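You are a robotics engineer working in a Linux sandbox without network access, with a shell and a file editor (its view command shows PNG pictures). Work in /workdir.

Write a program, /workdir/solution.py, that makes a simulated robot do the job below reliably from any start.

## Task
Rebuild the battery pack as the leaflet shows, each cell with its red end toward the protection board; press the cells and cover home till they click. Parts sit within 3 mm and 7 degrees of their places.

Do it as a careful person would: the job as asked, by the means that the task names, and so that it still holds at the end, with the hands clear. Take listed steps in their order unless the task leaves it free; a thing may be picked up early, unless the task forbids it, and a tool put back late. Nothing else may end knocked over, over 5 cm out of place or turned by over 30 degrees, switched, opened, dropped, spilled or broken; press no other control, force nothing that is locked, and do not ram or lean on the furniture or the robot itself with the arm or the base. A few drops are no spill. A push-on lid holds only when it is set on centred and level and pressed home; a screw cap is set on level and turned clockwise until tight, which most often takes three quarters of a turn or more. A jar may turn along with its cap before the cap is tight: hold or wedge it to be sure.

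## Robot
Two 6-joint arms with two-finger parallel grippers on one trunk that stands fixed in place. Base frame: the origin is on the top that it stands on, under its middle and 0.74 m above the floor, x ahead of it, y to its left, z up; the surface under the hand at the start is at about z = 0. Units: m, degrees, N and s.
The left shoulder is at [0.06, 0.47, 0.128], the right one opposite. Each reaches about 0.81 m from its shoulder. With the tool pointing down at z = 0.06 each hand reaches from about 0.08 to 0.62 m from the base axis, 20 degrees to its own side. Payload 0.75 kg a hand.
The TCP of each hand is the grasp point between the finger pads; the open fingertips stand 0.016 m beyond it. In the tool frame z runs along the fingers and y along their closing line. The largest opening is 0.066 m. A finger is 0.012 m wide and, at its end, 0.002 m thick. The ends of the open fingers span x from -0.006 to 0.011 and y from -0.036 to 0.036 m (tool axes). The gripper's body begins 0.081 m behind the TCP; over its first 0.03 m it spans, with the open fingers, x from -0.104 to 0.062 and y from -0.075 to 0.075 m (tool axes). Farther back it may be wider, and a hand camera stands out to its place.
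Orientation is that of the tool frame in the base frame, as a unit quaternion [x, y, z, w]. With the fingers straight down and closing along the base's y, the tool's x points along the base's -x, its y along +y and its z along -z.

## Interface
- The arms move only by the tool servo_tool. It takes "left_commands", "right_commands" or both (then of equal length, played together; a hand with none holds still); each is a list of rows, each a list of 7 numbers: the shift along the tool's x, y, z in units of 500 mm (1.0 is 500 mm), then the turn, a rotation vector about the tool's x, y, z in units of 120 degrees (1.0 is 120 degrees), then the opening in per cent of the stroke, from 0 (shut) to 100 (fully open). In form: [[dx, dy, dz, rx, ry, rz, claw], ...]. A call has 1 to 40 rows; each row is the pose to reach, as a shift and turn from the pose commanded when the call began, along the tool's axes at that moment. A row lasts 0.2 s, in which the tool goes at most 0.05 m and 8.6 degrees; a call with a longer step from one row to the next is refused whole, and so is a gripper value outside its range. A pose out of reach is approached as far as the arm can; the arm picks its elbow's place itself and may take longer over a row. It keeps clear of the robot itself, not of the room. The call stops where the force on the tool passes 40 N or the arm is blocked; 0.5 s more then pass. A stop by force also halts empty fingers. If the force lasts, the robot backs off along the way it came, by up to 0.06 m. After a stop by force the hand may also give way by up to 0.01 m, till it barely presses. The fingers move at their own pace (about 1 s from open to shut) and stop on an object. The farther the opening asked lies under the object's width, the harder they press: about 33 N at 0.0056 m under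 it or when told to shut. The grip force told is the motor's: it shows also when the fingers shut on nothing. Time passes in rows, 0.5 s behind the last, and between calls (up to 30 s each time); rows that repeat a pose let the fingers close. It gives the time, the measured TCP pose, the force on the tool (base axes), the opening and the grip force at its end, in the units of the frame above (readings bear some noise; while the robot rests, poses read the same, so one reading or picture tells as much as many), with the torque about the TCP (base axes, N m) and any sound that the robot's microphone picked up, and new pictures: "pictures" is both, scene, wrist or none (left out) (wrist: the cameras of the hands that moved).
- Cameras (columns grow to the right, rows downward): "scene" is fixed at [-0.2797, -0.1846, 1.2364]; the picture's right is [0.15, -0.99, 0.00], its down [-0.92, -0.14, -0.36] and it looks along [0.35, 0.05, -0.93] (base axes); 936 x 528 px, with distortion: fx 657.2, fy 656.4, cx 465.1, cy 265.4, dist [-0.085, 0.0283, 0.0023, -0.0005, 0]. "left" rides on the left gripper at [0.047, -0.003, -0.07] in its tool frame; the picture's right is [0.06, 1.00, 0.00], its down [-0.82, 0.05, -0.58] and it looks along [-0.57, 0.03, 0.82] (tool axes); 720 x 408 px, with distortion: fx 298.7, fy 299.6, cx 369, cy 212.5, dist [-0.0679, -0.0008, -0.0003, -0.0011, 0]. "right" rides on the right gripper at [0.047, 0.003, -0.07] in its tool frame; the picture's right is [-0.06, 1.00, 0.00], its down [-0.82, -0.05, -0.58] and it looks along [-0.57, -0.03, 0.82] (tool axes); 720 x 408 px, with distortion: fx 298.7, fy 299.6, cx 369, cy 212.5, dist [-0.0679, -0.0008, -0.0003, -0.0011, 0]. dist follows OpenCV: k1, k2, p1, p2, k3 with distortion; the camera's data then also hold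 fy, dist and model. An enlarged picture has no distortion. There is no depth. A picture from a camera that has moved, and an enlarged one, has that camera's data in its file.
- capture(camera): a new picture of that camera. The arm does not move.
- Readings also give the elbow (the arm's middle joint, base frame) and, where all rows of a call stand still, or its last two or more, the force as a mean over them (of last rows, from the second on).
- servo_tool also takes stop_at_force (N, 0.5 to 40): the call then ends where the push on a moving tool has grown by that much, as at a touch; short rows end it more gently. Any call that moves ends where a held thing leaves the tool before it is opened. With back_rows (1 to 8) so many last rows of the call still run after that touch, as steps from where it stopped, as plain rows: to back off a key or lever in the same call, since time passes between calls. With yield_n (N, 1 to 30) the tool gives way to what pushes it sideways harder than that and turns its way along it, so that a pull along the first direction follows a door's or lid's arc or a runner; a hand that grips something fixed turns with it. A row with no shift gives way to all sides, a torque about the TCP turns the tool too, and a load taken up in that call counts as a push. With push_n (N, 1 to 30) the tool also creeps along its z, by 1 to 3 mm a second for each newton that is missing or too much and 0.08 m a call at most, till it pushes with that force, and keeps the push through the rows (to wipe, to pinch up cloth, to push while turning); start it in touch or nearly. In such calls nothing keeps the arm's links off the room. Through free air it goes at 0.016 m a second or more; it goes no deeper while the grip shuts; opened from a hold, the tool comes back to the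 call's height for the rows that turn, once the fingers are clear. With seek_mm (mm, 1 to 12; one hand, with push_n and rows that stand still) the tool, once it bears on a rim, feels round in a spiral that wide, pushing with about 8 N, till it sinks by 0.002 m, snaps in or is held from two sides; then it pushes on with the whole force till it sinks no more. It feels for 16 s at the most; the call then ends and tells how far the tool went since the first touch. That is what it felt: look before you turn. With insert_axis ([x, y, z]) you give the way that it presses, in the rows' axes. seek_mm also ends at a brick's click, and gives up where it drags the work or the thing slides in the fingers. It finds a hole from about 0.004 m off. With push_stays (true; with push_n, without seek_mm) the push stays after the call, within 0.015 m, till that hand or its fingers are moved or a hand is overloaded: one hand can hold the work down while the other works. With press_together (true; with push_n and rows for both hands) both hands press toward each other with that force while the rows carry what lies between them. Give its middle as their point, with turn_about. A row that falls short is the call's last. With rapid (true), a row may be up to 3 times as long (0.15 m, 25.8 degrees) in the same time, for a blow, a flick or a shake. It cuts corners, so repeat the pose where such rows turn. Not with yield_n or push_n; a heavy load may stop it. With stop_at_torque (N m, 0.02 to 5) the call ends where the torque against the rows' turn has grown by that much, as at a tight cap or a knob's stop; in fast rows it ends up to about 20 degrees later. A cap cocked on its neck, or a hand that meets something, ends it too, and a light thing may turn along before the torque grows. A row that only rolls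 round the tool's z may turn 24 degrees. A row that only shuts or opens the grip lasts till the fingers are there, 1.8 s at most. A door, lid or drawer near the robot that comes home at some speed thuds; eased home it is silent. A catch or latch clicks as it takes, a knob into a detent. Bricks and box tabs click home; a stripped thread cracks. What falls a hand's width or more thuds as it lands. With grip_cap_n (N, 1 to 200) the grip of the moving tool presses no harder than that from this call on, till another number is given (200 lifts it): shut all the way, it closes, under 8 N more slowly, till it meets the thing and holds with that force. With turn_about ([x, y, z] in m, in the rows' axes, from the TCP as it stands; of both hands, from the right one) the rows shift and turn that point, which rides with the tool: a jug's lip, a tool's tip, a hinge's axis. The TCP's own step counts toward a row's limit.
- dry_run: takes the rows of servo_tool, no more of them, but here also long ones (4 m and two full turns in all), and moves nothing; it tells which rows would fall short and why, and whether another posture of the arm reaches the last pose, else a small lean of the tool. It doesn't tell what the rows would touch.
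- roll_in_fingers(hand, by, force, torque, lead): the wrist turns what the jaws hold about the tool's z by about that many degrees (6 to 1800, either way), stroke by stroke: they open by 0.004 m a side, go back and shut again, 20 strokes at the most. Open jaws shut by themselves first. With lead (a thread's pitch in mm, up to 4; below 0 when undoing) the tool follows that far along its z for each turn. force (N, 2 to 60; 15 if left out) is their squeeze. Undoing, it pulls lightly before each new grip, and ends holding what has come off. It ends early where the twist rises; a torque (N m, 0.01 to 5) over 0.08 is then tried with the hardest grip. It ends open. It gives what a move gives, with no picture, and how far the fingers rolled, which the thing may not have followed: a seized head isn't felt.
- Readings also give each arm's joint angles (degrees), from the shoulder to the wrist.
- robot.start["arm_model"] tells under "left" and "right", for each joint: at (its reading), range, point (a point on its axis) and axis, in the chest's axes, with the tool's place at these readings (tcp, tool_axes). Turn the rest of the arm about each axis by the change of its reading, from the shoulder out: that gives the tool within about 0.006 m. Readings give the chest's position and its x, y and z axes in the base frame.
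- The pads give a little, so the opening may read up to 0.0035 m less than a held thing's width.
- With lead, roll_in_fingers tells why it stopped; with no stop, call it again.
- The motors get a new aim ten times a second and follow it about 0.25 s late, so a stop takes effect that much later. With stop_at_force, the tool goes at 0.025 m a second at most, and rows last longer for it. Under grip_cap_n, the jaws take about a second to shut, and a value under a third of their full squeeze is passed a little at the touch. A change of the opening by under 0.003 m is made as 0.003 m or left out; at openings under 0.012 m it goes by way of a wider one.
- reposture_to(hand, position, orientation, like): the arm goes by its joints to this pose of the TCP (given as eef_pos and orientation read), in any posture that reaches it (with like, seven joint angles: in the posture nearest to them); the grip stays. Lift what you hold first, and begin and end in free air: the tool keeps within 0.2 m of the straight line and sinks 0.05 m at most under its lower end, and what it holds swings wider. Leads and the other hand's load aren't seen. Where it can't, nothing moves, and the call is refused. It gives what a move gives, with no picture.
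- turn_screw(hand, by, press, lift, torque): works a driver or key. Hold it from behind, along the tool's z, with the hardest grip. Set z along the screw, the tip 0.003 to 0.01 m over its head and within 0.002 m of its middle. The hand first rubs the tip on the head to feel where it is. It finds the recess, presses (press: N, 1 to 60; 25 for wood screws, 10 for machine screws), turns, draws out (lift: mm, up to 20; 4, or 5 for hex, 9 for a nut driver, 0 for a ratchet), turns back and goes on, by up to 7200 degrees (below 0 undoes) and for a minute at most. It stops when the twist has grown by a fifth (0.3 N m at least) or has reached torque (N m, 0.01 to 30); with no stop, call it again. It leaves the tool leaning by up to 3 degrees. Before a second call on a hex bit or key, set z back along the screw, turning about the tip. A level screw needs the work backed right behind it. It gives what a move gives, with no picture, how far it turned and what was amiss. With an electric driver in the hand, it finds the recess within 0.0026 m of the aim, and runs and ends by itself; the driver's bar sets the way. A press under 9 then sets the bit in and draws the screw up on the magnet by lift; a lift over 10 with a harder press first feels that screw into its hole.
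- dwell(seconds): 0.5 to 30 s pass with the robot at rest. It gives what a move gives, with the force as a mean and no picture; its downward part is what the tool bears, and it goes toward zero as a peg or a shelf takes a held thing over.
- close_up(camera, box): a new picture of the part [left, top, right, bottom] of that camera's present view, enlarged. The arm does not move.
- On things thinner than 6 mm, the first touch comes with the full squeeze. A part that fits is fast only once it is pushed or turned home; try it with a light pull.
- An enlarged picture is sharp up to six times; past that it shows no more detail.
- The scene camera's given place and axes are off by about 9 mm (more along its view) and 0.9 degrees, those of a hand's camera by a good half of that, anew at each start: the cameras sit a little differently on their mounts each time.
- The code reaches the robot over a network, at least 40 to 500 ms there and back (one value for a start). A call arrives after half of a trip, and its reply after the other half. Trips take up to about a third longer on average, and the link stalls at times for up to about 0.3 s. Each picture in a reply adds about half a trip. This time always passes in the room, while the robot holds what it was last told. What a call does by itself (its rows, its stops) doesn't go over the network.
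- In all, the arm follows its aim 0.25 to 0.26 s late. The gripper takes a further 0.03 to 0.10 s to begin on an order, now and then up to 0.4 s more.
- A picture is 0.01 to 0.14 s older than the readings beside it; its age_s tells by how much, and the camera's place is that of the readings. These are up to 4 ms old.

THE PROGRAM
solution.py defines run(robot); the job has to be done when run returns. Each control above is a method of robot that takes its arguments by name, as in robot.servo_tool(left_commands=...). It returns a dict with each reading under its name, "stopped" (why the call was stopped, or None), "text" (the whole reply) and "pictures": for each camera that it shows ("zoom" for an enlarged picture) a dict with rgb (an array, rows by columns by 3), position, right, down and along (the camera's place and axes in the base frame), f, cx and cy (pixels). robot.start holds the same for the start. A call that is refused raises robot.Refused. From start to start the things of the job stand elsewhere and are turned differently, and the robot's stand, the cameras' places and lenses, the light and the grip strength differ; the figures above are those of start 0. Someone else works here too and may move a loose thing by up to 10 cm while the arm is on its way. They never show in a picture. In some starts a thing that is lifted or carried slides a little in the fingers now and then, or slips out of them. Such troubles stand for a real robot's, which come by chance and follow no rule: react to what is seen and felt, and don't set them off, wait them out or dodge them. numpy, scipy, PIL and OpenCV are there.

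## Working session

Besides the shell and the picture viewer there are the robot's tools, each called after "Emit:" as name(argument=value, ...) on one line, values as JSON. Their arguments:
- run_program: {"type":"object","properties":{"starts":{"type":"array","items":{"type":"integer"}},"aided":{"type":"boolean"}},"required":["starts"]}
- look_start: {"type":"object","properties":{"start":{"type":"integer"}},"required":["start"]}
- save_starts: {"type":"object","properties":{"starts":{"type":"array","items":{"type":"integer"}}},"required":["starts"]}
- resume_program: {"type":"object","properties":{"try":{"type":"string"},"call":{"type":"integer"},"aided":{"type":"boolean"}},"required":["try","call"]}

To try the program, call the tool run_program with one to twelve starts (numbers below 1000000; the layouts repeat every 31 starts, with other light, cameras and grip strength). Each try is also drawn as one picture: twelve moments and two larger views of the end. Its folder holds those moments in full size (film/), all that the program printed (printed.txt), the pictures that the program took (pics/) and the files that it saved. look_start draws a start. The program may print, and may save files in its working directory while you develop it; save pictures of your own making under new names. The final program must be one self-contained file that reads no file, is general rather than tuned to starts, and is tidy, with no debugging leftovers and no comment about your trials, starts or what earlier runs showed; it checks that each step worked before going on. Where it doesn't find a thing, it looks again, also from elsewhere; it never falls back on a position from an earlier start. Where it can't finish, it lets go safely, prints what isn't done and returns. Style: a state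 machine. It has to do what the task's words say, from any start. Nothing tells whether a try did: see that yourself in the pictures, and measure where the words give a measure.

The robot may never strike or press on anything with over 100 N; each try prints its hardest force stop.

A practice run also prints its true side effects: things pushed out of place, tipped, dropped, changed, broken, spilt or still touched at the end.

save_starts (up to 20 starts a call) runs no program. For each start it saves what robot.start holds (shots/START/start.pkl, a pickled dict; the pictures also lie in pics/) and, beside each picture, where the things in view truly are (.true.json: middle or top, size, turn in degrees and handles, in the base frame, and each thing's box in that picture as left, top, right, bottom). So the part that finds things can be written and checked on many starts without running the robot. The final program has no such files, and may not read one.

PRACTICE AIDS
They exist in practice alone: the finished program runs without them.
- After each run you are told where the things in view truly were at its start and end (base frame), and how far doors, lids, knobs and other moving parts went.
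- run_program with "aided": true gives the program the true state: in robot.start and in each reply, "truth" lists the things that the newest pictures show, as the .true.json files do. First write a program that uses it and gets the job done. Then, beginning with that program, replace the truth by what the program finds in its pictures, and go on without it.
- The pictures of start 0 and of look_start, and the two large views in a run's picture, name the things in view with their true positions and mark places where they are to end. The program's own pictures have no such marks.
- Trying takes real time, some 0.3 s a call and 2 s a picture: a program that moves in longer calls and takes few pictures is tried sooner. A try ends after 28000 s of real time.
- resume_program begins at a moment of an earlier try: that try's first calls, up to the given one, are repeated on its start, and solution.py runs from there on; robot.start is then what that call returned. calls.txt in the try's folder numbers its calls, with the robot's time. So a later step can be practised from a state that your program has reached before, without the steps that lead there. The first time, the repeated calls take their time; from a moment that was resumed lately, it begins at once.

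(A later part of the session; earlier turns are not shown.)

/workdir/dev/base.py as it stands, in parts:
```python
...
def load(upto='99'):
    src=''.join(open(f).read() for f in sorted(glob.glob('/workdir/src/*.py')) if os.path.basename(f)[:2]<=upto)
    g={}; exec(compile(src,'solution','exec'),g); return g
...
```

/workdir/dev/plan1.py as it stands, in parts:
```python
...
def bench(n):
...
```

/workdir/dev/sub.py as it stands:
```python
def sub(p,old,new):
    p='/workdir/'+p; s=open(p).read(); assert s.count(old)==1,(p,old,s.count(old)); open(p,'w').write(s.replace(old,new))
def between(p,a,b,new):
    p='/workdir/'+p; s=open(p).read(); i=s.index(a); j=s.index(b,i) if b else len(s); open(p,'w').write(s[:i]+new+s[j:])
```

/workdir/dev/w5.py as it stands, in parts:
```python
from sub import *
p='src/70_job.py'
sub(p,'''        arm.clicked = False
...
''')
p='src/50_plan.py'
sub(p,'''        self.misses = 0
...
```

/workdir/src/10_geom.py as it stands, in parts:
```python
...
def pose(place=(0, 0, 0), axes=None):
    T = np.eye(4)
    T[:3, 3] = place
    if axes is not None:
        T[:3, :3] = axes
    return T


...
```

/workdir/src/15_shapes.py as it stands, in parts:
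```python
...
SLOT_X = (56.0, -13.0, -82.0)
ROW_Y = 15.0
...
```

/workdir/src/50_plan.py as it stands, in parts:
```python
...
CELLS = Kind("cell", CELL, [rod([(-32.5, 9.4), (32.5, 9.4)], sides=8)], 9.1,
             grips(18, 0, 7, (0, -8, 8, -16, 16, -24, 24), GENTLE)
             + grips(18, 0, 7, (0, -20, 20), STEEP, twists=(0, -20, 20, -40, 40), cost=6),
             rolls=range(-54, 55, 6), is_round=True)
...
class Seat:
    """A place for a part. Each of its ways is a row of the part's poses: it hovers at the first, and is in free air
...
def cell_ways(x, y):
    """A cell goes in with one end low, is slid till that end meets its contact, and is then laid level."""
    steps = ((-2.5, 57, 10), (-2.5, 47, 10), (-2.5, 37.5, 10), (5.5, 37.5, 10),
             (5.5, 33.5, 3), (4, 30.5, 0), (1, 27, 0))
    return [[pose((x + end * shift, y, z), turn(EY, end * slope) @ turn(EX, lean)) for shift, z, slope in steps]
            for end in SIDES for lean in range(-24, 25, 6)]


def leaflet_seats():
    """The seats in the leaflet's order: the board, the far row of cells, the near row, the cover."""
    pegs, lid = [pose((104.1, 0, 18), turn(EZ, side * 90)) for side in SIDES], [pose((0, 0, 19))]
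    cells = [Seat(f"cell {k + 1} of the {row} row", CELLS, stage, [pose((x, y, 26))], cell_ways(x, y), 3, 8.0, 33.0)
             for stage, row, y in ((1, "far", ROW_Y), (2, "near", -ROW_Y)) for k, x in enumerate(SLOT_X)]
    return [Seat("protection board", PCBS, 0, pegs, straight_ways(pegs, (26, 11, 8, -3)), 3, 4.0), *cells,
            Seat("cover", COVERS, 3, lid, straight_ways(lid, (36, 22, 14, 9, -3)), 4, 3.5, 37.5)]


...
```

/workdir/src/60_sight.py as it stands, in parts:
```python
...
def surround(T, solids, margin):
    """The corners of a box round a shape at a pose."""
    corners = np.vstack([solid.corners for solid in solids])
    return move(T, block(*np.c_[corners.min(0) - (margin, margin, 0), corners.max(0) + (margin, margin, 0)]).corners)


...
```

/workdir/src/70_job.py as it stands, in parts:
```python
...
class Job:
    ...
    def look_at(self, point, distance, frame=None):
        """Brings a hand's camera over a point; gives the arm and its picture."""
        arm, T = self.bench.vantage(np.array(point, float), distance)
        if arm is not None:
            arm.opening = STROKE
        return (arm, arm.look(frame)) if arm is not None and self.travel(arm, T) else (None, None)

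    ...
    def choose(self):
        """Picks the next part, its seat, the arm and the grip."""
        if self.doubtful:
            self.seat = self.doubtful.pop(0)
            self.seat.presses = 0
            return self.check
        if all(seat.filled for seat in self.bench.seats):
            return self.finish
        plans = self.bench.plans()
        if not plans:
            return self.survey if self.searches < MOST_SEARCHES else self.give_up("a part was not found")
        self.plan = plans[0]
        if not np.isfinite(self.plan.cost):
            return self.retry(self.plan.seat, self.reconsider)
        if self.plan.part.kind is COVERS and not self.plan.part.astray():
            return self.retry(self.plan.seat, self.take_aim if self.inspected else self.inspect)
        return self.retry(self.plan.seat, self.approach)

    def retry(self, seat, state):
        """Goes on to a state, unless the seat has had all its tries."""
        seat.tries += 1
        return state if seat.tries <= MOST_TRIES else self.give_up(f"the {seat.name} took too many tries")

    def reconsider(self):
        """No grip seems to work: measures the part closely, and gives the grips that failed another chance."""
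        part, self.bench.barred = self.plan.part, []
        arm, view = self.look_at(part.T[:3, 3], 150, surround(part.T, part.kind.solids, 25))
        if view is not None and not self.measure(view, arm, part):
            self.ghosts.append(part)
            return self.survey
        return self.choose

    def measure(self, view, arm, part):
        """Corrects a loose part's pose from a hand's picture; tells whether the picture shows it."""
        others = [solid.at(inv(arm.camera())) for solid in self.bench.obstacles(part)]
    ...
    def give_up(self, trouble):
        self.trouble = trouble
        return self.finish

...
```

Emit:
run_program(starts=[640120,640121,640122,640124,640126,640127,640128,640129,640133,640135,640136,640137])

```text
start 640120: the program ran to its end; ended at 592 s after 367 calls; force stops 0; side effects: none; picture: runs/052_start640120/film.png
truly, at the start (base frame, m): green protection board middle [0.249, -0.189, 0.013], turned 32.0 degrees; green cell middle [0.251, 0.165, 0.014], turned 93.0 degrees; green cell middle [0.204, 0.133, 0.009], turned -90.0 degrees; green cell middle [0.237, -0.007, 0.014], turned 56.0 degrees; green cell middle [0.251, -0.1, 0.015], turned 90.0 degrees; green cell middle [0.333, 0.23, 0.015], turned 90.0 degrees; green cell middle [0.425, 0.165, 0.014], turned 170.0 degrees; battery cover middle [0.421, 0.03, 0.014], turned -90.0 degrees; battery shell middle [0.333, 0.05, 0.019], turned -90.0 degrees; beige kit board middle [0.333, 0.05, 0.006], turned -90.0 degrees; battery leaflet middle [0.578, 0.05, 0.133], turned -90.0 degrees; grey tray middle [0.438, 0.425, 0.02], turned -90.0 degrees; yellow cloth middle [0.446, 0.446, 0.023], its own corners [[0.467, 0.335, 0.005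], [0.477, 0.449, 0.005], [0.367, 0.522, 0.005], [0.501, 0.414, 0.005]], 21% lying open
truly, at the end (base frame, m): green protection board middle [0.333, -0.054, 0.028], turned 90.0 degrees; green cell middle [0.348, 0.132, 0.026], turned -90.0 degrees; green cell middle [0.318, 0.063, 0.026], turned -91.0 degrees; green cell middle [0.348, 0.063, 0.026], turned -90.0 degrees; green cell middle [0.348, -0.006, 0.026], turned -90.0 degrees; green cell middle [0.318, -0.006, 0.026], turned -91.0 degrees; green cell middle [0.318, 0.132, 0.026], turned -90.0 degrees; battery cover middle [0.333, 0.05, 0.029], turned -90.0 degrees; yellow cloth middle [0.446, 0.446, 0.023], its own corners [[0.467, 0.335, 0.005], [0.477, 0.449, 0.005], [0.367, 0.522, 0.005], [0.501, 0.414, 0.005]], 21% lying open; grey tray middle [0.438, 0.425, 0.02], turned -90.0 degrees
The pack is assembled.
be su ca ca se ch ch ch re su se ch pr ch pr ch pr ch pr ch pr ch pr ch in ch ta ba pr ch fi  35 pics 367 calls

start 640121: the program ran to its end; ended at 561 s after 332 calls; force stops 0; side effects: none; picture: runs/052_start640121/film.png
truly, at the start (base frame, m): green protection board middle [0.297, -0.235, 0.01], turned 77.0 degrees; green cell middle [0.17, 0.124, 0.014], turned -123.0 degrees; green cell middle [0.181, -0.034, 0.014], turned 136.0 degrees; green cell middle [0.187, -0.092, 0.014], turned -4.0 degrees; green cell middle [0.201, -0.15, 0.015], turned 90.0 degrees; green cell middle [0.283, 0.18, 0.015], turned 90.0 degrees; green cell middle [0.358, 0.18, 0.015], turned -90.0 degrees; battery cover middle [0.383, -0.081, 0.014], turned -92.0 degrees; battery leaflet middle [0.528, 0.0, 0.133], turned -90.0 degrees; battery shell middle [0.283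, 0.0, 0.019], turned -90.0 degrees; beige kit board middle [0.283, 0.0, 0.006], turned -90.0 degrees; grey tray middle [0.388, 0.375, 0.02], turned -90.0 degrees; yellow cloth middle [0.396, 0.397, 0.023], its own corners [[0.417, 0.285, 0.005], [0.427, 0.399, 0.005], [0.317, 0.472, 0.005], [0.451, 0.364, 0.005]], 21% lying open
truly, at the end (base frame, m): green protection board middle [0.283, -0.104, 0.028], turned 90.0 degrees; green cell middle [0.298, -0.056, 0.026], turned -90.0 degrees; green cell middle [0.298, 0.082, 0.026], turned -90.0 degrees; green cell middle [0.268, 0.013, 0.026], turned -89.0 degrees; battery cover middle [0.283, 0.0, 0.029], turned -90.0 degrees; yellow cloth middle [0.396, 0.397, 0.023], its own corners [[0.417, 0.285, 0.005], [0.427, 0.399, 0.005], [0.317, 0.472, 0.005], [0.451, 0.364, 0.005]], 21% lying open; grey tray middle [0.388, 0.375, 0.02], turned -90.0 degrees
The pack is assembled.
be su ca ca se ch ch ch pr ch pr ch pr ch pr ch pr ch pr ch in ch ta pr ch fi  34 pics 332 calls

start 640122: the program ran to its end; ended at 631 s after 383 calls; force stops 0; side effects: none; picture: runs/052_start640122/film.png
truly, at the start (base frame, m): green protection board middle [0.199, -0.337, 0.01], turned 104.0 degrees; green cell middle [0.241, 0.038, 0.014], turned 25.0 degrees; green cell middle [0.225, -0.036, 0.014], turned -54.0 degrees; green cell middle [0.129, -0.151, 0.009], turned -121.0 degrees; green cell middle [0.261, -0.274, 0.017], turned -148.0 degrees; green cell middle [0.311, 0.129, 0.009], turned 180.0 degrees; green cell middle [0.437, 0.069, 0.014], turned -64.0 degrees; battery cover middle [0.421, -0.12, 0.014], turned -90.0 degrees; yellow cloth middle [0.446, 0.297, 0.023], its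 own corners [[0.467, 0.185, 0.005], [0.477, 0.299, 0.005], [0.367, 0.372, 0.005], [0.501, 0.264, 0.005]], 21% lying open; grey tray middle [0.438, 0.275, 0.02], turned -90.0 degrees; battery shell middle [0.333, -0.1, 0.019], turned -90.0 degrees; beige kit board middle [0.333, -0.1, 0.006], turned -90.0 degrees; battery leaflet middle [0.578, -0.1, 0.133], turned -90.0 degrees
truly, at the end (base frame, m): green protection board middle [0.334, -0.203, 0.028], turned 90.0 degrees; green cell middle [0.318, -0.017, 0.026], turned -90.0 degrees; green cell middle [0.348, -0.017, 0.026], turned -91.0 degrees; battery cover middle [0.333, -0.099, 0.029], turned -90.0 degrees; yellow cloth middle [0.446, 0.297, 0.023], its own corners [[0.467, 0.185, 0.005], [0.477, 0.299, 0.005], [0.367, 0.372, 0.005], [0.501, 0.264, 0.005]], 21% lying open; grey tray middle [0.438, 0.275, 0.02], turned -90.0 degrees
The pack is assembled.
be su ca ca se ch ch ch pr ch pr ch pr ch pr ch ch pr ch pr ch in ch ta ba ba pr ch fi  37 pics 383 calls

start 640124: the program ran to its end; ended at 569 s after 351 calls; force stops 0; side effects: none; picture: runs/052_start640124/film.png
truly, at the start (base frame, m): green protection board middle [0.235, -0.303, 0.01], turned 136.0 degrees; green cell middle [0.151, 0.1, 0.015], turned -90.0 degrees; green cell middle [0.151, 0.0, 0.015], turned 90.0 degrees; green cell middle [0.117, -0.086, 0.014], turned -80.0 degrees; green cell middle [0.135, -0.186, 0.014], turned -25.0 degrees; green cell middle [0.233, 0.13, 0.015], turned 90.0 degrees; green cell middle [0.326, 0.132, 0.014], turned -141.0 degrees; battery cover middle [0.321, -0.07, 0.014], turned -90.0 degrees; battery shell middle [0.233, -0.05, 0.019], turned -90.0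 degrees; beige kit board middle [0.233, -0.05, 0.006], turned -90.0 degrees; battery leaflet middle [0.479, -0.055, 0.133], turned -87.0 degrees; grey tray middle [0.338, 0.325, 0.02], turned -90.0 degrees; yellow cloth middle [0.346, 0.346, 0.023], its own corners [[0.367, 0.235, 0.005], [0.377, 0.349, 0.005], [0.267, 0.422, 0.005], [0.401, 0.314, 0.005]], 21% lying open
truly, at the end (base frame, m): green protection board middle [0.234, -0.154, 0.028], turned 90.0 degrees; green cell middle [0.248, -0.037, 0.026], turned -89.0 degrees; green cell middle [0.248, 0.032, 0.026], turned -90.0 degrees; battery cover middle [0.233, -0.05, 0.029], turned -90.0 degrees; yellow cloth middle [0.346, 0.346, 0.023], its own corners [[0.367, 0.235, 0.005], [0.377, 0.349, 0.005], [0.267, 0.422, 0.005], [0.401, 0.314, 0.005]], 21% lying open; grey tray middle [0.338, 0.325, 0.02], turned -90.0 degrees
The pack is assembled.
be su ca ca se ch ch ch pr ch pr ch pr ch pr ch pr ch pr ch in ch ta ba ba pr ch fi  35 pics 351 calls

start 640126: the program ran to its end; ended at 713 s after 353 calls; force stops 0; side effects: none; picture: runs/052_start640126/film.png
truly, at the start (base frame, m): green protection board middle [0.285, -0.326, 0.01], turned 91.0 degrees; green cell middle [0.201, 0.1, 0.015], turned -90.0 degrees; green cell middle [0.153, 0.017, 0.009], turned -89.0 degrees; green cell middle [0.18, -0.109, 0.014], turned 85.0 degrees; green cell middle [0.226, -0.202, 0.014], turned 156.0 degrees; green cell middle [0.265, 0.144, 0.014], turned 113.0 degrees; green cell middle [0.415, 0.155, 0.009], turned 103.0 degrees; battery cover middle [0.383, -0.049, 0.014], turned -93.0 degrees; battery shell middle [0.283, -0.05, 0.019], turned -90.0 degrees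; beige kit board middle [0.283, -0.05, 0.006], turned -90.0 degrees; battery leaflet middle [0.528, -0.05, 0.133], turned -90.0 degrees; grey tray middle [0.388, 0.325, 0.02], turned -90.0 degrees; yellow cloth middle [0.396, 0.347, 0.023], its own corners [[0.417, 0.235, 0.005], [0.427, 0.349, 0.005], [0.317, 0.422, 0.005], [0.451, 0.314, 0.005]], 21% lying open
truly, at the end (base frame, m): green protection board middle [0.283, -0.153, 0.028], turned 90.0 degrees; green cell middle [0.298, 0.032, 0.026], turned -91.0 degrees; green cell middle [0.268, -0.037, 0.026], turned -91.0 degrees; green cell middle [0.298, -0.106, 0.026], turned -90.0 degrees; green cell middle [0.268, -0.106, 0.026], turned -90.0 degrees; green cell middle [0.298, -0.037, 0.026], turned -90.0 degrees; battery cover middle [0.283, -0.05, 0.029], turned -90.0 degrees; yellow cloth middle [0.396, 0.349, 0.023], its own corners [[0.416, 0.238, 0.005], [0.427, 0.352, 0.005], [0.316, 0.425, 0.005], [0.451, 0.317, 0.005]], 22% lying open; grey tray middle [0.387, 0.328, 0.02], turned -90.0 degrees
The pack is assembled.
be su ca ca se ch ch ch pr ch pr ch pr ch re su se ch pr ch pr ch pr ch in ch ta pr ch fi  36 pics 353 calls

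start 640127: the program ran to its end; ended at 596 s after 352 calls; force stops 0; side effects: none; picture: runs/052_start640127/film.png
truly, at the start (base frame, m): green protection board middle [0.213, -0.281, 0.013], turned 31.0 degrees; green cell middle [0.151, 0.1, 0.015], turned -90.0 degrees; green cell middle [0.117, 0.021, 0.014], turned -48.0 degrees; green cell middle [0.149, -0.161, 0.014], turned 21.0 degrees; green cell middle [0.115, -0.223, 0.014], turned 136.0 degrees; green cell middle [0.233, 0.13, 0.015], turned 90.0 degrees; green cell middle [0.316, 0.132, 0.014], turned -147.0 degrees; battery cover middle [0.321, -0.07, 0.014], turned -90.0 degrees; battery leaflet middle [0.48, -0.063, 0.133], turned -92.0 degrees; battery shell middle [0.233, -0.05, 0.019], turned -90.0 degrees; beige kit board middle [0.233, -0.05, 0.006], turned -90.0 degrees; grey tray middle [0.338, 0.325, 0.02], turned -90.0 degrees; yellow cloth middle [0.346, 0.347, 0.023], its own corners [[0.367, 0.235, 0.005], [0.377, 0.349, 0.005], [0.267, 0.422, 0.005], [0.401, 0.314, 0.005]], 21% lying open
truly, at the end (base frame, m): green protection board middle [0.233, -0.154, 0.028], turned 90.0 degrees; green cell middle [0.248, 0.032, 0.026], turned -90.0 degrees; green cell middle [0.218, -0.037, 0.026], turned -90.0 degrees; battery cover middle [0.233, -0.05, 0.029], turned -90.0 degrees; yellow cloth middle [0.346, 0.347, 0.023], its own corners [[0.367, 0.235, 0.005], [0.377, 0.349, 0.005], [0.267, 0.422, 0.005], [0.401, 0.314, 0.005]], 21% lying open; grey tray middle [0.338, 0.325, 0.02], turned -90.0 degrees
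The pack is assembled.
be su ca ca se ch ch ch lo ch pr ch pr ch pr ch pr ch pr ch pr ch in ch ch ch ta pr ch fi  36 pics 352 calls

start 640128: the program ran to its end; ended at 574 s after 348 calls; force stops 0; side effects: none; picture: runs/052_start640128/film.png
truly, at the start (base frame, m): green protection board middle [0.085, -0.247, 0.01], turned -136.0 degrees; green cell middle [0.151, 0.1, 0.015], turned -90.0 degrees; green cell middle [0.111, 0.007, 0.014], turned 18.0 degrees; green cell middle [0.137, -0.06, 0.016], turned -36.0 degrees; green cell middle [0.137, -0.208, 0.014], turned -179.0 degrees; green cell middle [0.233, 0.118, 0.014], turned 9.0 degrees; green cell middle [0.339, 0.124, 0.014], turned 135.0 degrees; battery cover middle [0.321, -0.07, 0.014], turned -90.0 degrees; yellow cloth middle [0.346, 0.346, 0.023], its own corners [[0.367, 0.235, 0.005], [0.377, 0.349, 0.005], [0.267, 0.422, 0.005], [0.401, 0.314, 0.005]], 21% lying open; grey tray middle [0.338, 0.325, 0.02], turned -90.0 degrees; battery leaflet middle [0.478, -0.05, 0.133], turned -90.0 degrees; battery shell middle [0.233, -0.05, 0.019], turned -90.0 degrees; beige kit board middle [0.233, -0.05, 0.006], turned -90.0 degrees
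truly, at the end (base frame, m): green protection board middle [0.233, -0.153, 0.028], turned -90.0 degrees; green cell middle [0.248, -0.037, 0.026], turned -91.0 degrees; battery cover middle [0.233, -0.05, 0.029], turned -90.0 degrees; yellow cloth middle [0.346, 0.346, 0.023], its own corners [[0.367, 0.235, 0.005], [0.377, 0.349, 0.005], [0.267, 0.422, 0.005], [0.401, 0.314, 0.005]], 21% lying open; grey tray middle [0.338, 0.325, 0.02], turned -90.0 degrees
The pack is assembled.
be su ca ca se ch ch ch pr ch pr ch pr ch pr ch pr ch pr ch in ch ch ch ta pr ch fi  36 pics 348 calls

start 640129: the program ran to its end; ended at 636 s after 365 calls; force stops 0; side effects: none; picture: runs/052_start640129/film.png
truly, at the start (base frame, m): green protection board middle [0.188, -0.314, 0.015], turned -108.0 degrees; green cell middle [0.201, 0.05, 0.015], turned -90.0 degrees; green cell middle [0.158, -0.084, 0.013], turned 8.0 degrees; green cell middle [0.174, -0.162, 0.014], turned 35.0 degrees; green cell middle [0.185, -0.255, 0.014], turned -5.0 degrees; green cell middle [0.311, 0.089, 0.014], turned 82.0 degrees; green cell middle [0.416, 0.08, 0.009], turned 87.0 degrees; battery cover middle [0.371, -0.12, 0.014], turned -90.0 degrees; battery shell middle [0.283, -0.1, 0.019], turned -90.0 degrees; beige kit board middle [0.283, -0.1, 0.006], turned -90.0 degrees; battery leaflet middle [0.528, -0.1, 0.133], turned -90.0 degrees; grey tray middle [0.388, 0.275, 0.02], turned -90.0 degrees; yellow cloth middle [0.396, 0.296, 0.023], its own corners [[0.417, 0.185, 0.005], [0.427, 0.299, 0.005], [0.317, 0.372, 0.005], [0.451, 0.264, 0.005]], 21% lying open
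truly, at the end (base frame, m): green protection board middle [0.283, -0.203, 0.028], turned -90.0 degrees; green cell middle [0.268, -0.087, 0.026], turned -90.0 degrees; green cell middle [0.268, -0.156, 0.026], turned -89.0 degrees; green cell middle [0.298, -0.087, 0.026], turned -90.0 degrees; green cell middle [0.298, -0.156, 0.026], turned -90.0 degrees; green cell middle [0.298, -0.018, 0.026], turned -90.0 degrees; green cell middle [0.268, -0.018, 0.026], turned -90.0 degrees; battery cover middle [0.283, -0.1, 0.029], turned -90.0 degrees; yellow cloth middle [0.396, 0.296, 0.023], its own corners [[0.417, 0.185, 0.005], [0.427, 0.299, 0.005], [0.317, 0.372, 0.005], [0.451, 0.264, 0.005]], 21% lying open; grey tray middle [0.388, 0.275, 0.02], turned -90.0 degrees; battery leaflet middle [0.528, -0.1, 0.133], turned -90.0 degrees
The pack is assembled.
be su ca ca se ch ch ch pr ch pr ch pr ch pr ch pr ch pr ch in ch ta ba pr ch fi  42 pics 365 calls

start 640133: the program ran to its end; ended at 572 s after 342 calls; force stops 0; side effects: none; picture: runs/052_start640133/film.png
truly, at the start (base frame, m): green protection board middle [0.262, -0.301, 0.015], turned 156.0 degrees; green cell middle [0.15, 0.022, 0.009], turned 82.0 degrees; green cell middle [0.201, -0.05, 0.015], turned 90.0 degrees; green cell middle [0.201, -0.129, 0.016], turned 73.0 degrees; green cell middle [0.173, -0.27, 0.014], turned 34.0 degrees; green cell middle [0.269, 0.088, 0.014], turned 164.0 degrees; green cell middle [0.375, 0.079, 0.014], turned -3.0 degrees; battery cover middle [0.371, -0.12, 0.014], turned -90.0 degrees; yellow cloth middle [0.396, 0.297, 0.023], its own corners [[0.417, 0.185, 0.005], [0.427, 0.299, 0.005], [0.317, 0.372,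 0.005], [0.451, 0.264, 0.005]], 21% lying open; grey tray middle [0.388, 0.275, 0.02], turned -90.0 degrees; battery shell middle [0.283, -0.1, 0.019], turned -90.0 degrees; beige kit board middle [0.283, -0.1, 0.006], turned -90.0 degrees; battery leaflet middle [0.528, -0.1, 0.133], turned -90.0 degrees
truly, at the end (base frame, m): green protection board middle [0.283, -0.204, 0.028], turned 90.0 degrees; green cell middle [0.268, -0.087, 0.026], turned -89.0 degrees; green cell middle [0.298, -0.018, 0.026], turned -90.0 degrees; battery cover middle [0.283, -0.1, 0.029], turned -90.0 degrees; yellow cloth middle [0.396, 0.297, 0.023], its own corners [[0.417, 0.185, 0.005], [0.427, 0.299, 0.005], [0.317, 0.372, 0.005], [0.451, 0.264, 0.005]], 21% lying open; grey tray middle [0.388, 0.275, 0.02], turned -90.0 degrees; battery shell middle [0.283, -0.1, 0.019], turned -90.0 degrees; beige kit board middle [0.283, -0.1, 0.006], turned -90.0 degrees
The pack is assembled.
be su ca ca se ch ch ch pr ch pr ch pr ch pr ch pr ch pr ch in ch ta pr ch fi  34 pics 342 calls

start 640135: the program ran to its end; ended at 600 s after 323 calls; force stops 0; side effects: none; picture: runs/052_start640135/film.png
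truly, at the start (base frame, m): green protection board middle [0.227, -0.291, 0.01], turned -57.0 degrees; green cell middle [0.129, 0.02, 0.009], turned -81.0 degrees; green cell middle [0.201, 0.0, 0.015], turned 90.0 degrees; green cell middle [0.202, -0.102, 0.014], turned -141.0 degrees; green cell middle [0.2, -0.181, 0.015], turned 72.0 degrees; green cell middle [0.275, 0.145, 0.016], turned 25.0 degrees; green cell middle [0.358, 0.13, 0.015], turned -90.0 degrees; battery cover middle [0.371, -0.07, 0.014], turned -90.0 degrees; battery shell middle [0.283, -0.05, 0.019], turned -90.0 degrees; beige kit board middle [0.283, -0.05, 0.006], turned -90.0 degrees; battery leaflet middle [0.52, -0.078, 0.133], turned -91.0 degrees; grey tray middle [0.388, 0.325, 0.02], turned -90.0 degrees; yellow cloth middle [0.396, 0.347, 0.023], its own corners [[0.417, 0.235, 0.005], [0.427, 0.349, 0.005], [0.317, 0.422, 0.005], [0.451, 0.314, 0.005]], 21% lying open
truly, at the end (base frame, m): green protection board middle [0.283, -0.153, 0.028], turned -90.0 degrees; green cell middle [0.298, -0.106, 0.026], turned -90.0 degrees; green cell middle [0.268, -0.037, 0.026], turned -90.0 degrees; green cell middle [0.298, 0.032, 0.026], turned -90.0 degrees; battery cover middle [0.283, -0.05, 0.029], turned -90.0 degrees; yellow cloth middle [0.396, 0.347, 0.023], its own corners [[0.417, 0.235, 0.005], [0.427, 0.349, 0.005], [0.317, 0.422, 0.005], [0.451, 0.314, 0.005]], 21% lying open; grey tray middle [0.388, 0.325, 0.02], turned -90.0 degrees
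The pack is assembled.
be su ca ca se ch ch ch pr ch pr ch pr ch pr ch pr ch pr ch in ch ta pr ch fi  33 pics 323 calls

start 640136: the program ran to its end; ended at 494 s after 310 calls; force stops 0; side effects: none; picture: runs/052_start640136/film.png
truly, at the start (base frame, m): green protection board middle [0.293, -0.085, 0.021], turned -90.0 degrees; green cell middle [0.186, 0.195, 0.014], turned 0.0 degrees; green cell middle [0.165, 0.137, 0.014], turned -111.0 degrees; green cell middle [0.201, 0.05, 0.015], turned -90.0 degrees; green cell middle [0.201, -0.05, 0.015], turned 90.0 degrees; green cell middle [0.283, 0.28, 0.015], turned 90.0 degrees; green cell middle [0.36, 0.302, 0.017], turned 32.0 degrees; battery cover middle [0.371, 0.08, 0.014], turned -90.0 degrees; battery shell middle [0.283, 0.1, 0.019], turned -90.0 degrees; beige kit board middle [0.283, 0.1, 0.006], turned -90.0 degrees; battery leaflet middle [0.518, 0.093, 0.133], turned -90.0 degrees; grey tray middle [0.388, 0.475, 0.02], turned -90.0 degrees; yellow cloth middle [0.396, 0.497, 0.023], its own corners [[0.417, 0.385, 0.005], [0.427, 0.499, 0.005], [0.317, 0.572, 0.005], [0.451, 0.464, 0.005]], 21% lying open
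truly, at the end (base frame, m): green protection board middle [0.283, -0.004, 0.028], turned -90.0 degrees; green cell middle [0.268, 0.182, 0.026], turned -90.0 degrees; green cell middle [0.298, 0.113, 0.026], turned -90.0 degrees; green cell middle [0.268, 0.113, 0.026], turned -90.0 degrees; green cell middle [0.268, 0.044, 0.026], turned -90.0 degrees; green cell middle [0.298, 0.182, 0.026], turned -90.0 degrees; green cell middle [0.298, 0.044, 0.026], turned -91.0 degrees; battery cover middle [0.283, 0.1, 0.029], turned -90.0 degrees; yellow cloth middle [0.396, 0.497, 0.023], its own corners [[0.417, 0.385, 0.005], [0.427, 0.499, 0.005], [0.317, 0.572, 0.005], [0.451, 0.464, 0.005]], 21% lying open; grey tray middle [0.388, 0.475, 0.02], turned -90.0 degrees; battery shell middle [0.283, 0.1, 0.019], turned -90.0 degrees
The pack is assembled.
be su ca ca se ch ch ch pr ch pr ch pr ch pr ch pr ch pr ch in ch ta pr ch fi  33 pics 310 calls

start 640137: the program ran to its end; ended at 578 s after 320 calls; force stops 0; side effects: none; picture: runs/052_start640137/film.png
truly, at the start (base frame, m): green protection board middle [0.138, -0.126, 0.013], turned -81.0 degrees; green cell middle [0.151, 0.25, 0.015], turned -90.0 degrees; green cell middle [0.087, 0.038, 0.012], turned -20.0 degrees; green cell middle [0.13, 0.007, 0.014], turned 179.0 degrees; green cell middle [0.145, -0.049, 0.014], turned 27.0 degrees; green cell middle [0.233, 0.28, 0.015], turned 90.0 degrees; green cell middle [0.311, 0.287, 0.014], turned 31.0 degrees; battery cover middle [0.321, 0.08, 0.014], turned -90.0 degrees; battery shell middle [0.233, 0.1, 0.019], turned -90.0 degrees; beige kit board middle [0.233, 0.1, 0.006], turned -90.0 degrees; battery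 leaflet middle [0.473, 0.09, 0.133], turned -90.0 degrees; yellow cloth middle [0.346, 0.496, 0.023], its own corners [[0.367, 0.385, 0.005], [0.377, 0.499, 0.005], [0.267, 0.572, 0.005], [0.401, 0.464, 0.005]], 21% lying open; grey tray middle [0.338, 0.475, 0.02], turned -90.0 degrees
truly, at the end (base frame, m): green protection board middle [0.233, -0.004, 0.028], turned -90.0 degrees; green cell middle [0.248, 0.182, 0.026], turned -90.0 degrees; green cell middle [0.248, 0.113, 0.026], turned -90.0 degrees; battery cover middle [0.233, 0.1, 0.029], turned -90.0 degrees; yellow cloth middle [0.346, 0.496, 0.023], its own corners [[0.367, 0.385, 0.005], [0.377, 0.499, 0.005], [0.267, 0.572, 0.005], [0.401, 0.464, 0.005]], 21% lying open; grey tray middle [0.338, 0.475, 0.02], turned -90.0 degrees; battery shell middle [0.233, 0.1, 0.019], turned -90.0 degrees
The pack is assembled.
be su ca ca se ch ch ch pr ch pr ch pr ch pr ch pr ch pr ch in ch ta pr ch fi  33 pics 320 calls
```

Emit:
save_starts(starts=[640130])

```text
shots/640130: start.pkl, pics/000_scene.true.json, pics/000_right.true.json, pics/000_left.true.json
```

```bash
cd /workdir && grep -l "lid leaflet" shots/*/pics/*.true.json | head; ls shots/640130/pics; python - <<'EOF'
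import json,glob
for f in glob.glob('/workdir/shots/*/pics/*.true.json'):
    d=json.load(open(f))
    things=d if isinstance(d,list) else next(v for v in d.values() if isinstance(v,list))
    for t in things:
        if 'lid leaflet' in str(t): print(f,t)
EOF
```

```text
shots/1006/pics/000_left.true.json
shots/1006/pics/000_right.true.json
shots/1006/pics/000_scene.true.json
shots/22/pics/000_left.true.json
shots/22/pics/000_right.true.json
shots/22/pics/000_scene.true.json
shots/31/pics/000_left.true.json
shots/31/pics/000_right.true.json
shots/31/pics/000_scene.true.json
shots/50017/pics/000_left.true.json
000_left.json
000_left.png
000_left.true.json
000_right.json
000_right.png
000_right.true.json
000_scene.json
000_scene.png
000_scene.true.json
/workdir/shots/700041/pics/000_scene.true.json {'name': 'lid leaflet', 'centre': [0.489, 0.47, 0.723], 'size': [0.42, 0.193, 0.265], 'yaw': -90.0, 'tilt': 0, 'foot_top_z': [0.59, 0.855], 'box': [-15, -9, 232, 72]}
/workdir/shots/700041/pics/000_right.true.json {'name': 'lid leaflet', 'centre': [0.489, 0.47, 0.723], 'size': [0.42, 0.193, 0.265], 'yaw': -90.0, 'tilt': 0, 'foot_top_z': [0.59, 0.855]}
/workdir/shots/700041/pics/000_left.true.json {'name': 'lid leaflet', 'centre': [0.489, 0.47, 0.723], 'size': [0.42, 0.193, 0.265], 'yaw': -90.0, 'tilt': 0, 'foot_top_z': [0.59, 0.855]}
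/workdir/shots/1006/pics/000_scene.true.json {'name': 'lid leaflet', 'centre': [0.589, 0.42, 0.723], 'size': [0.42, 0.193, 0.265], 'yaw': -90.0, 'tilt': 0, 'foot_top_z': [0.59, 0.855], 'box': [-15, -11, 243, 15]}
/workdir/shots/1006/pics/000_right.true.json {'name': 'lid leaflet', 'centre': [0.589, 0.42, 0.723], 'size': [0.42, 0.193, 0.265], 'yaw': -90.0, 'tilt': 0, 'foot_top_z': [0.59, 0.855]}
/workdir/shots/1006/pics/000_left.true.json {'name': 'lid leaflet', 'centre': [0.589, 0.42, 0.723], 'size': [0.42, 0.193, 0.265], 'yaw': -90.0, 'tilt': 0, 'foot_top_z': [0.59, 0.855]}
/workdir/shots/31/pics/000_scene.true.json {'name': 'lid leaflet', 'centre': [0.539, 0.47, 0.723], 'size': [0.42, 0.193, 0.265], 'yaw': -90.0, 'tilt': 0, 'foot_top_z': [0.59, 0.855], 'box': [-19, -10, 216, 219]}
/workdir/shots/31/pics/000_right.true.json {'name': 'lid leaflet', 'centre': [0.539, 0.47, 0.723], 'size': [0.42, 0.193, 0.265], 'yaw': -90.0, 'tilt': 0, 'foot_top_z': [0.59, 0.855]}
/workdir/shots/31/pics/000_left.true.json {'name': 'lid leaflet', 'centre': [0.539, 0.47, 0.723], 'size': [0.42, 0.193, 0.265], 'yaw': -90.0, 'tilt': 0, 'foot_top_z': [0.59, 0.855]}
/workdir/shots/640130/pics/000_scene.true.json {'name': 'lid leaflet', 'centre': [0.539, 0.47, 0.723], 'size': [0.42, 0.193, 0.265], 'yaw': -90.0, 'tilt': 0, 'foot_top_z': [0.59, 0.855], 'box': [292, -11, 342, 4]}
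/workdir/shots/640130/pics/000_right.true.json {'name': 'lid leaflet', 'centre': [0.539, 0.47, 0.723], 'size': [0.42, 0.193, 0.265], 'yaw': -90.0, 'tilt': 0, 'foot_top_z': [0.59, 0.855]}
/workdir/shots/640130/pics/000_left.true.json {'name': 'lid leaflet', 'centre': [0.539, 0.47, 0.723], 'size': [0.42, 0.193, 0.265], 'yaw': -90.0, 'tilt': 0, 'foot_top_z': [0.59, 0.855]}
/workdir/shots/22/pics/000_scene.true.json {'name': 'lid leaflet', 'centre': [0.539, 0.47, 0.723], 'size': [0.42, 0.193, 0.265], 'yaw': -90.0, 'tilt': 0, 'foot_top_z': [0.59, 0.855], 'box': [-14, -4, 47, 5]}
/workdir/shots/22/pics/000_right.true.json {'name': 'lid leaflet', 'centre': [0.539, 0.47, 0.723], 'size': [0.42, 0.193, 0.265], 'yaw': -90.0, 'tilt': 0, 'foot_top_z': [0.59, 0.855]}
/workdir/shots/22/pics/000_left.true.json {'name': 'lid leaflet', 'centre': [0.539, 0.47, 0.723], 'size': [0.42, 0.193, 0.265], 'yaw': -90.0, 'tilt': 0, 'foot_top_z': [0.59, 0.855]}
/workdir/shots/50017/pics/000_scene.true.json {'name': 'lid leaflet', 'centre': [0.589, 0.42, 0.723], 'size': [0.42, 0.193, 0.265], 'yaw': -90.0, 'tilt': 0, 'foot_top_z': [0.59, 0.855], 'box': [-16, -7, 165, 154]}
/workdir/shots/50017/pics/000_right.true.json {'name': 'lid leaflet', 'centre': [0.589, 0.42, 0.723], 'size': [0.42, 0.193, 0.265], 'yaw': -90.0, 'tilt': 0, 'foot_top_z': [0.59, 0.855]}
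/workdir/shots/50017/pics/000_left.true.json {'name': 'lid leaflet', 'centre': [0.589, 0.42, 0.723], 'size': [0.42, 0.193, 0.265], 'yaw': -90.0, 'tilt': 0, 'foot_top_z': [0.59, 0.855]}
```

View /workdir/shots/31/pics/000_scene.png

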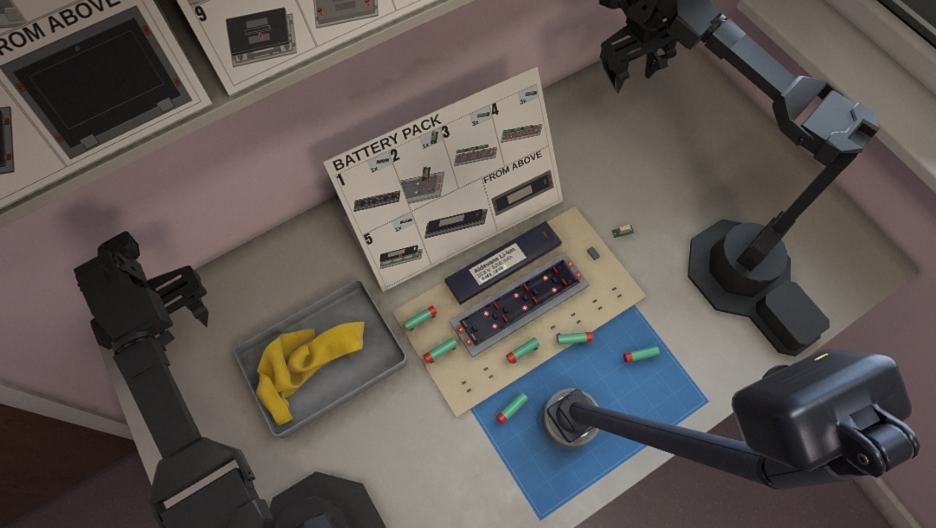

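```bash
cd /workdir/dev && cp -r ../src ../src_bak52 && cat > w9.py <<'EOF'
from sub import *
J='src/70_job.py'
sub(J, '''            return self.retry(self.plan.seat, self.reconsider)
''', '''            return self.retry(self.plan.seat, self.reconsider, "could not be reached")
''')
sub(J, '''    def retry(self, seat, state):''', '''    def retry(self, seat, state, trouble="took too many tries"):''')
sub(J, '''self.give_up(f"the {seat.name} took too many tries")''', '''self.give_up(f"the {seat.name} {trouble}")''')
sub(J, '''        """No grip seems to work: measures the part closely, and gives the grips that failed another chance."""
        part, self.bench.barred = self.plan.part, []
        arm, view = self.look_at(part.T[:3, 3], 150, surround(part.T, part.kind.solids, 25))
        if view is not None and not self.measure(view, arm, part):
            self.ghosts.append(part)
            return self.survey
        return self.choose
''', '''        """No grip seems to work: measures the part closely, and gives the grips that failed another chance.
        If neither can be done, the part may have been mistaken and is looked for elsewhere."""
        part, hope, self.bench.barred = self.plan.part, bool(self.bench.barred), []
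        arm, view = self.look_at(part.T[:3, 3], 150, surround(part.T, part.kind.solids, 25))
        if view is not None:
            hope = self.measure(view, arm, part)
        if not hope:
            self.ghosts.append(part)
        return self.choose if hope else self.survey
''')
sub('src/50_plan.py', '''    cells = [Seat(f"cell {k + 1} of the {row} row", CELLS, stage, [pose((x, y, 26))], cell_ways(x, y), 3, 8.0, 33.0)
             for stage, row, y in ((1, "far", ROW_Y), (2, "near", -ROW_Y)) for k, x in enumerate(SLOT_X)]
''', '''    cells = [Seat(f"{rank} cell of the {row} row", CELLS, stage, [pose((x, y, 26))], cell_ways(x, y), 3, 8.0, 33.0)
             for stage, row, y in ((1, "far", ROW_Y), (2, "near", -ROW_Y))
             for rank, x in zip(("first", "second", "third"), SLOT_X)]
''')
EOF
python w9.py; awk 'length>120 {print FILENAME": "FNR}' ../src/*.py; cat ../src/10_geom.py; sed -n '60,80p' ../src/30_kin.py; cat trans.py
```

```text
# ---------------------------------------------------------------- poses (millimetres, 4 x 4)

EX, EY, EZ = np.eye(3)
DEGREES = np.array([1] * 3 + [np.pi / 180] * 3)  # turns a shift and a turn in degrees into a step


def unit(v):
    return np.asarray(v, float) / (np.linalg.norm(v) + 1e-12)


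def rot(vector):
    """Rotation matrix of a rotation vector in radians."""
    return cv2.Rodrigues(np.asarray(vector, float).reshape(3, 1))[0]


def turn(axis, degrees):
    return rot(unit(axis) * np.radians(degrees))


def rotvec(matrix):
    return Rotation.from_matrix(matrix).as_rotvec()


def pose(place=(0, 0, 0), axes=None):
    T = np.eye(4)
    T[:3, 3] = place
    if axes is not None:
        T[:3, :3] = axes
    return T


def inv(T):
    return pose(-T[:3, :3].T @ T[:3, 3], T[:3, :3].T)


def move(T, points):
    return np.asarray(points, float) @ T[:3, :3].T + T[:3, 3]


def step(six):
    """Pose of a shift (mm) and a rotation vector (radians)."""
    return pose(six[:3], rot(six[3:]))


def unstep(T):
    return np.r_[T[:3, 3], rotvec(T[:3, :3])]


def gap(A, B):
    """Distance in mm and angle in degrees between two poses."""
    d = unstep(inv(A) @ B)
    return np.linalg.norm(d[:3]), np.degrees(np.linalg.norm(d[3:]))


def blend(A, B, share):
    axes = A[:3, :3] @ rot(share * rotvec(A[:3, :3].T @ B[:3, :3]))
    return pose(A[:3, 3] + share * (B[:3, 3] - A[:3, 3]), axes)


def raised(T, height):
    return pose((0, 0, height)) @ T


def heading(direction):
    return np.degrees(np.arctan2(direction[1], direction[0]))


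def flattened(T):
    """What a pose has of a shift and a turn on the table."""
    return pose((*T[:2, 3], 0), turn(EZ, heading(T[:3, 0])))


def squared(matrix):
    u, _, v = np.linalg.svd(matrix)
    return u @ v


class Solid:
    """A convex body made of rings of corners. 'tint' names the colour measure that is higher inside its outline."""

    def __init__(self, rings, tint=None, only_top=False, hollow=False):
        self.rings = rings = np.array(rings, float)
        self.tint, self.only_top, self.hollow = tint, only_top, hollow
        self.corners = rings.reshape(-1, 3)
        self.middle = self.corners.mean(0)
        along = np.roll(rings[:-1], -1, 1) - rings[:-1]
        cap = np.cross(along[0, 0], along[0, 1])
        normals = np.vstack([cap, *np.cross(along, rings[1:] - rings[:-1]), cap])
        normals /= np.linalg.norm(normals, axis=1, keepdims=True)
        anchors = np.vstack([rings[0, 0], *rings[:-1], rings[-1, 0]])
        normals *= np.sign(((anchors - self.middle) * normals).sum(1))[:, None]
        self.normals, self.offsets = normals, (normals * anchors).sum(1)

    def at(self, T):
        return Solid(move(T, self.rings), self.tint, self.only_top, self.hollow)

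    def all_edges(self):
        """Pairs of corner numbers: those round each ring, then those from ring to ring."""
        number = np.arange(len(self.corners)).reshape(self.rings.shape[:2])
        return np.vstack([np.c_[number.ravel(), np.roll(number, -1, 1).ravel()],
                          np.c_[number[:-1].ravel(), number[1:].ravel()]])

    def edges(self, eye):
        """The edges that make the outline seen from a point."""
        front = self.normals @ eye > self.offsets
        sides = front[1:-1].reshape(len(self.rings) - 1, -1)
        bands = np.vstack([np.full_like(sides[0], front[0]), sides, np.full_like(sides[0], front[-1])])
        round_about, lengthwise = bands[1:] != bands[:-1], sides != np.roll(sides, 1, 1)
        if self.only_top:
            round_about[:-1], round_about[-1], lengthwise[:] = False, front[-1], False
        return self.all_edges()[np.r_[round_about.ravel(), lengthwise.ravel()]]

    def hides(self, eye, points, margin=0.0):
        """Whether the lines of sight from the eye to the points pass through the body."""
        room = self.offsets + margin - self.normals @ eye
        rate = (points - eye) @ self.normals.T
        rate[np.abs(rate) < 1e-9] = 1e-9
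        cut = room / rate
        enter = np.where(rate < 0, cut, 0.0).max(1)
        leave = np.where(rate > 0, cut, 1.0).min(1)
        return (enter < leave) & (enter < 0.995)

    def depth(self, points):
        """How far outside (above zero) or inside (below zero) the points lie."""
        return (points @ self.normals.T - self.offsets).max(-1)


def rectangle(x, y, z):
    return [(x[0], y[0], z), (x[1], y[0], z), (x[1], y[1], z), (x[0], y[1], z)]


def block(x, y, z, tint=None, only_top=False, hollow=False):
    return Solid([rectangle(x, y, height) for height in z], tint, only_top, hollow)


def chamfered(profile, tint):
    """A centred block whose sides draw in, from rows of half length, half width and height."""
    return Solid([rectangle((-x, x), (-y, y), z) for x, y, z in profile], tint)


def span(middle, size):
    return middle - size / 2, middle + size / 2


def rod(profile, tint=None, sides=36):
    """A turned body along x, from pairs of x and radius."""
    a = np.linspace(0, 2 * np.pi, sides, endpoint=False)
    return Solid([np.c_[np.full(sides, x), r * np.cos(a), r * np.sin(a)] for x, r in profile], tint)


def post(x, y, z, radius, tint=None, only_top=False, sides=20):
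    """A cylinder along z."""
    a = np.linspace(0, 2 * np.pi, sides, endpoint=False)
    return Solid([np.c_[x + radius * np.cos(a), y + radius * np.sin(a), np.full(sides, end)] for end in z],
                 tint, only_top)
        bent = angle_about(a[2], upper, lower)
        bend = np.sign(bent) * np.arccos(np.where(np.abs(cosine) < 1, cosine, np.nan)) - bent
        lift = angle_about(a[1], upper + apply(spin(a[2], bend), lower), aim)
        rest = spin(a[2], -bend) @ spin(a[1], -lift) @ spin(a[0], -waist) @ whole[..., :3, :3]
        pointing, cocked = apply(rest, a[5]), angle_about(a[4], a[3], a[5])
        pitch = np.sign(cocked) * np.arccos(np.clip(pointing @ a[3], -1, 1)) - cocked
        twist = angle_about(a[3], apply(spin(a[4], pitch), a[5]), pointing)
        roll = angle_about(a[5], a[4], apply(spin(a[4], -pitch) @ spin(a[3], -twist) @ rest, a[4]))
        q = self.zero + np.degrees(np.stack([waist, lift, bend, twist, pitch, roll], -1))
        return (q + 180) % 360 - 180

    def room(self, q):
        """How many margins are left to the nearest joint's end; below zero also where out of reach."""
        left = np.minimum(q - self.limits[:, 0], self.limits[:, 1] - q)
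        return np.nan_to_num((left / MARGINS).min(-1), nan=-90.0)
import glob,re,sys
USUAL={('approach','grasp'),('grasp','carry'),('carry','lay'),('lay','press'),('lay','check'),('press','choose'),('check','choose')}
for f in sorted(glob.glob('/workdir/runs/%s_*/log.txt'%sys.argv[1])):
    kind=None; lines=open(f).read().split('\n'); out=[]
    for i,l in enumerate(lines):
        m=re.match(r'   plan (protection|cell|cover)',l)
        if m: kind=m.group(1)[:3]
        if l.startswith('> '):
            st=l.split()[1]
            nxt=next((x.split()[1] for x in lines[i+1:] if x.startswith('> ')),None)
            if st in('lay','grasp','press','carry','check','approach') and (st,nxt) not in USUAL: out.append(f'{kind}:{st[:5]}>{nxt[:5]}@{l.split()[3]}')
    F=[max(abs(float(x)) for x in re.findall(r'-?\d+\.\d*',l[l.rfind('['):])) for l in lines if l.startswith('   ! call') and l.rstrip().endswith(']')]
    print(f.split('/')[-2],'F%.0f'%max(F,default=0),*out)
```

```bash
cd /workdir && cat dev/build.sh && ls src && wc -l src/*.py && diff -r src src_bak52
```

```text
#!/bin/bash
# build.sh [final | EXTRA python line]
cd /workdir
if [ "$1" = final ]; then cat src/*.py > solution.py; else (cat src/*.py dev/debug.py; echo "$1") > solution.py; fi
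python -c "import ast;ast.parse(open('/workdir/solution.py').read())" && python -m pyflakes solution.py 2>/dev/null | head
00_head.py
10_geom.py
15_shapes.py
20_vision.py
30_kin.py
40_arm.py
50_plan.py
60_sight.py
70_job.py
   27 src/00_head.py
  155 src/10_geom.py
   87 src/15_shapes.py
  251 src/20_vision.py
   74 src/30_kin.py
  224 src/40_arm.py
  357 src/50_plan.py
  133 src/60_sight.py
  507 src/70_job.py
 1815 total
diff -r src/50_plan.py src_bak52/50_plan.py
104,106c104,105
<     cells = [Seat(f"{rank} cell of the {row} row", CELLS, stage, [pose((x, y, 26))], cell_ways(x, y), 3, 8.0, 33.0)
<              for stage, row, y in ((1, "far", ROW_Y), (2, "near", -ROW_Y))
<              for rank, x in zip(("first", "second", "third"), SLOT_X)]
---
>     cells = [Seat(f"cell {k + 1} of the {row} row", CELLS, stage, [pose((x, y, 26))], cell_ways(x, y), 3, 8.0, 33.0)
>              for stage, row, y in ((1, "far", ROW_Y), (2, "near", -ROW_Y)) for k, x in enumerate(SLOT_X)]
diff -r src/70_job.py src_bak52/70_job.py
230c230
<             return self.retry(self.plan.seat, self.reconsider, "could not be reached")
---
>             return self.retry(self.plan.seat, self.reconsider)
235c235
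<     def retry(self, seat, state, trouble="took too many tries"):
---
>     def retry(self, seat, state):
238c238
<         return state if seat.tries <= MOST_TRIES else self.give_up(f"the {seat.name} {trouble}")
---
>         return state if seat.tries <= MOST_TRIES else self.give_up(f"the {seat.name} took too many tries")
241,243c241,242
<         """No grip seems to work: measures the part closely, and gives the grips that failed another chance.
<         If neither can be done, the part may have been mistaken and is looked for elsewhere."""
<         part, hope, self.bench.barred = self.plan.part, bool(self.bench.barred), []
---
>         """No grip seems to work: measures the part closely, and gives the grips that failed another chance."""
>         part, self.bench.barred = self.plan.part, []
245,247c244
<         if view is not None:
<             hope = self.measure(view, arm, part)
<         if not hope:
---
>         if view is not None and not self.measure(view, arm, part):
249c246,247
<         return self.choose if hope else self.survey
---
>             return self.survey
>         return self.choose
```

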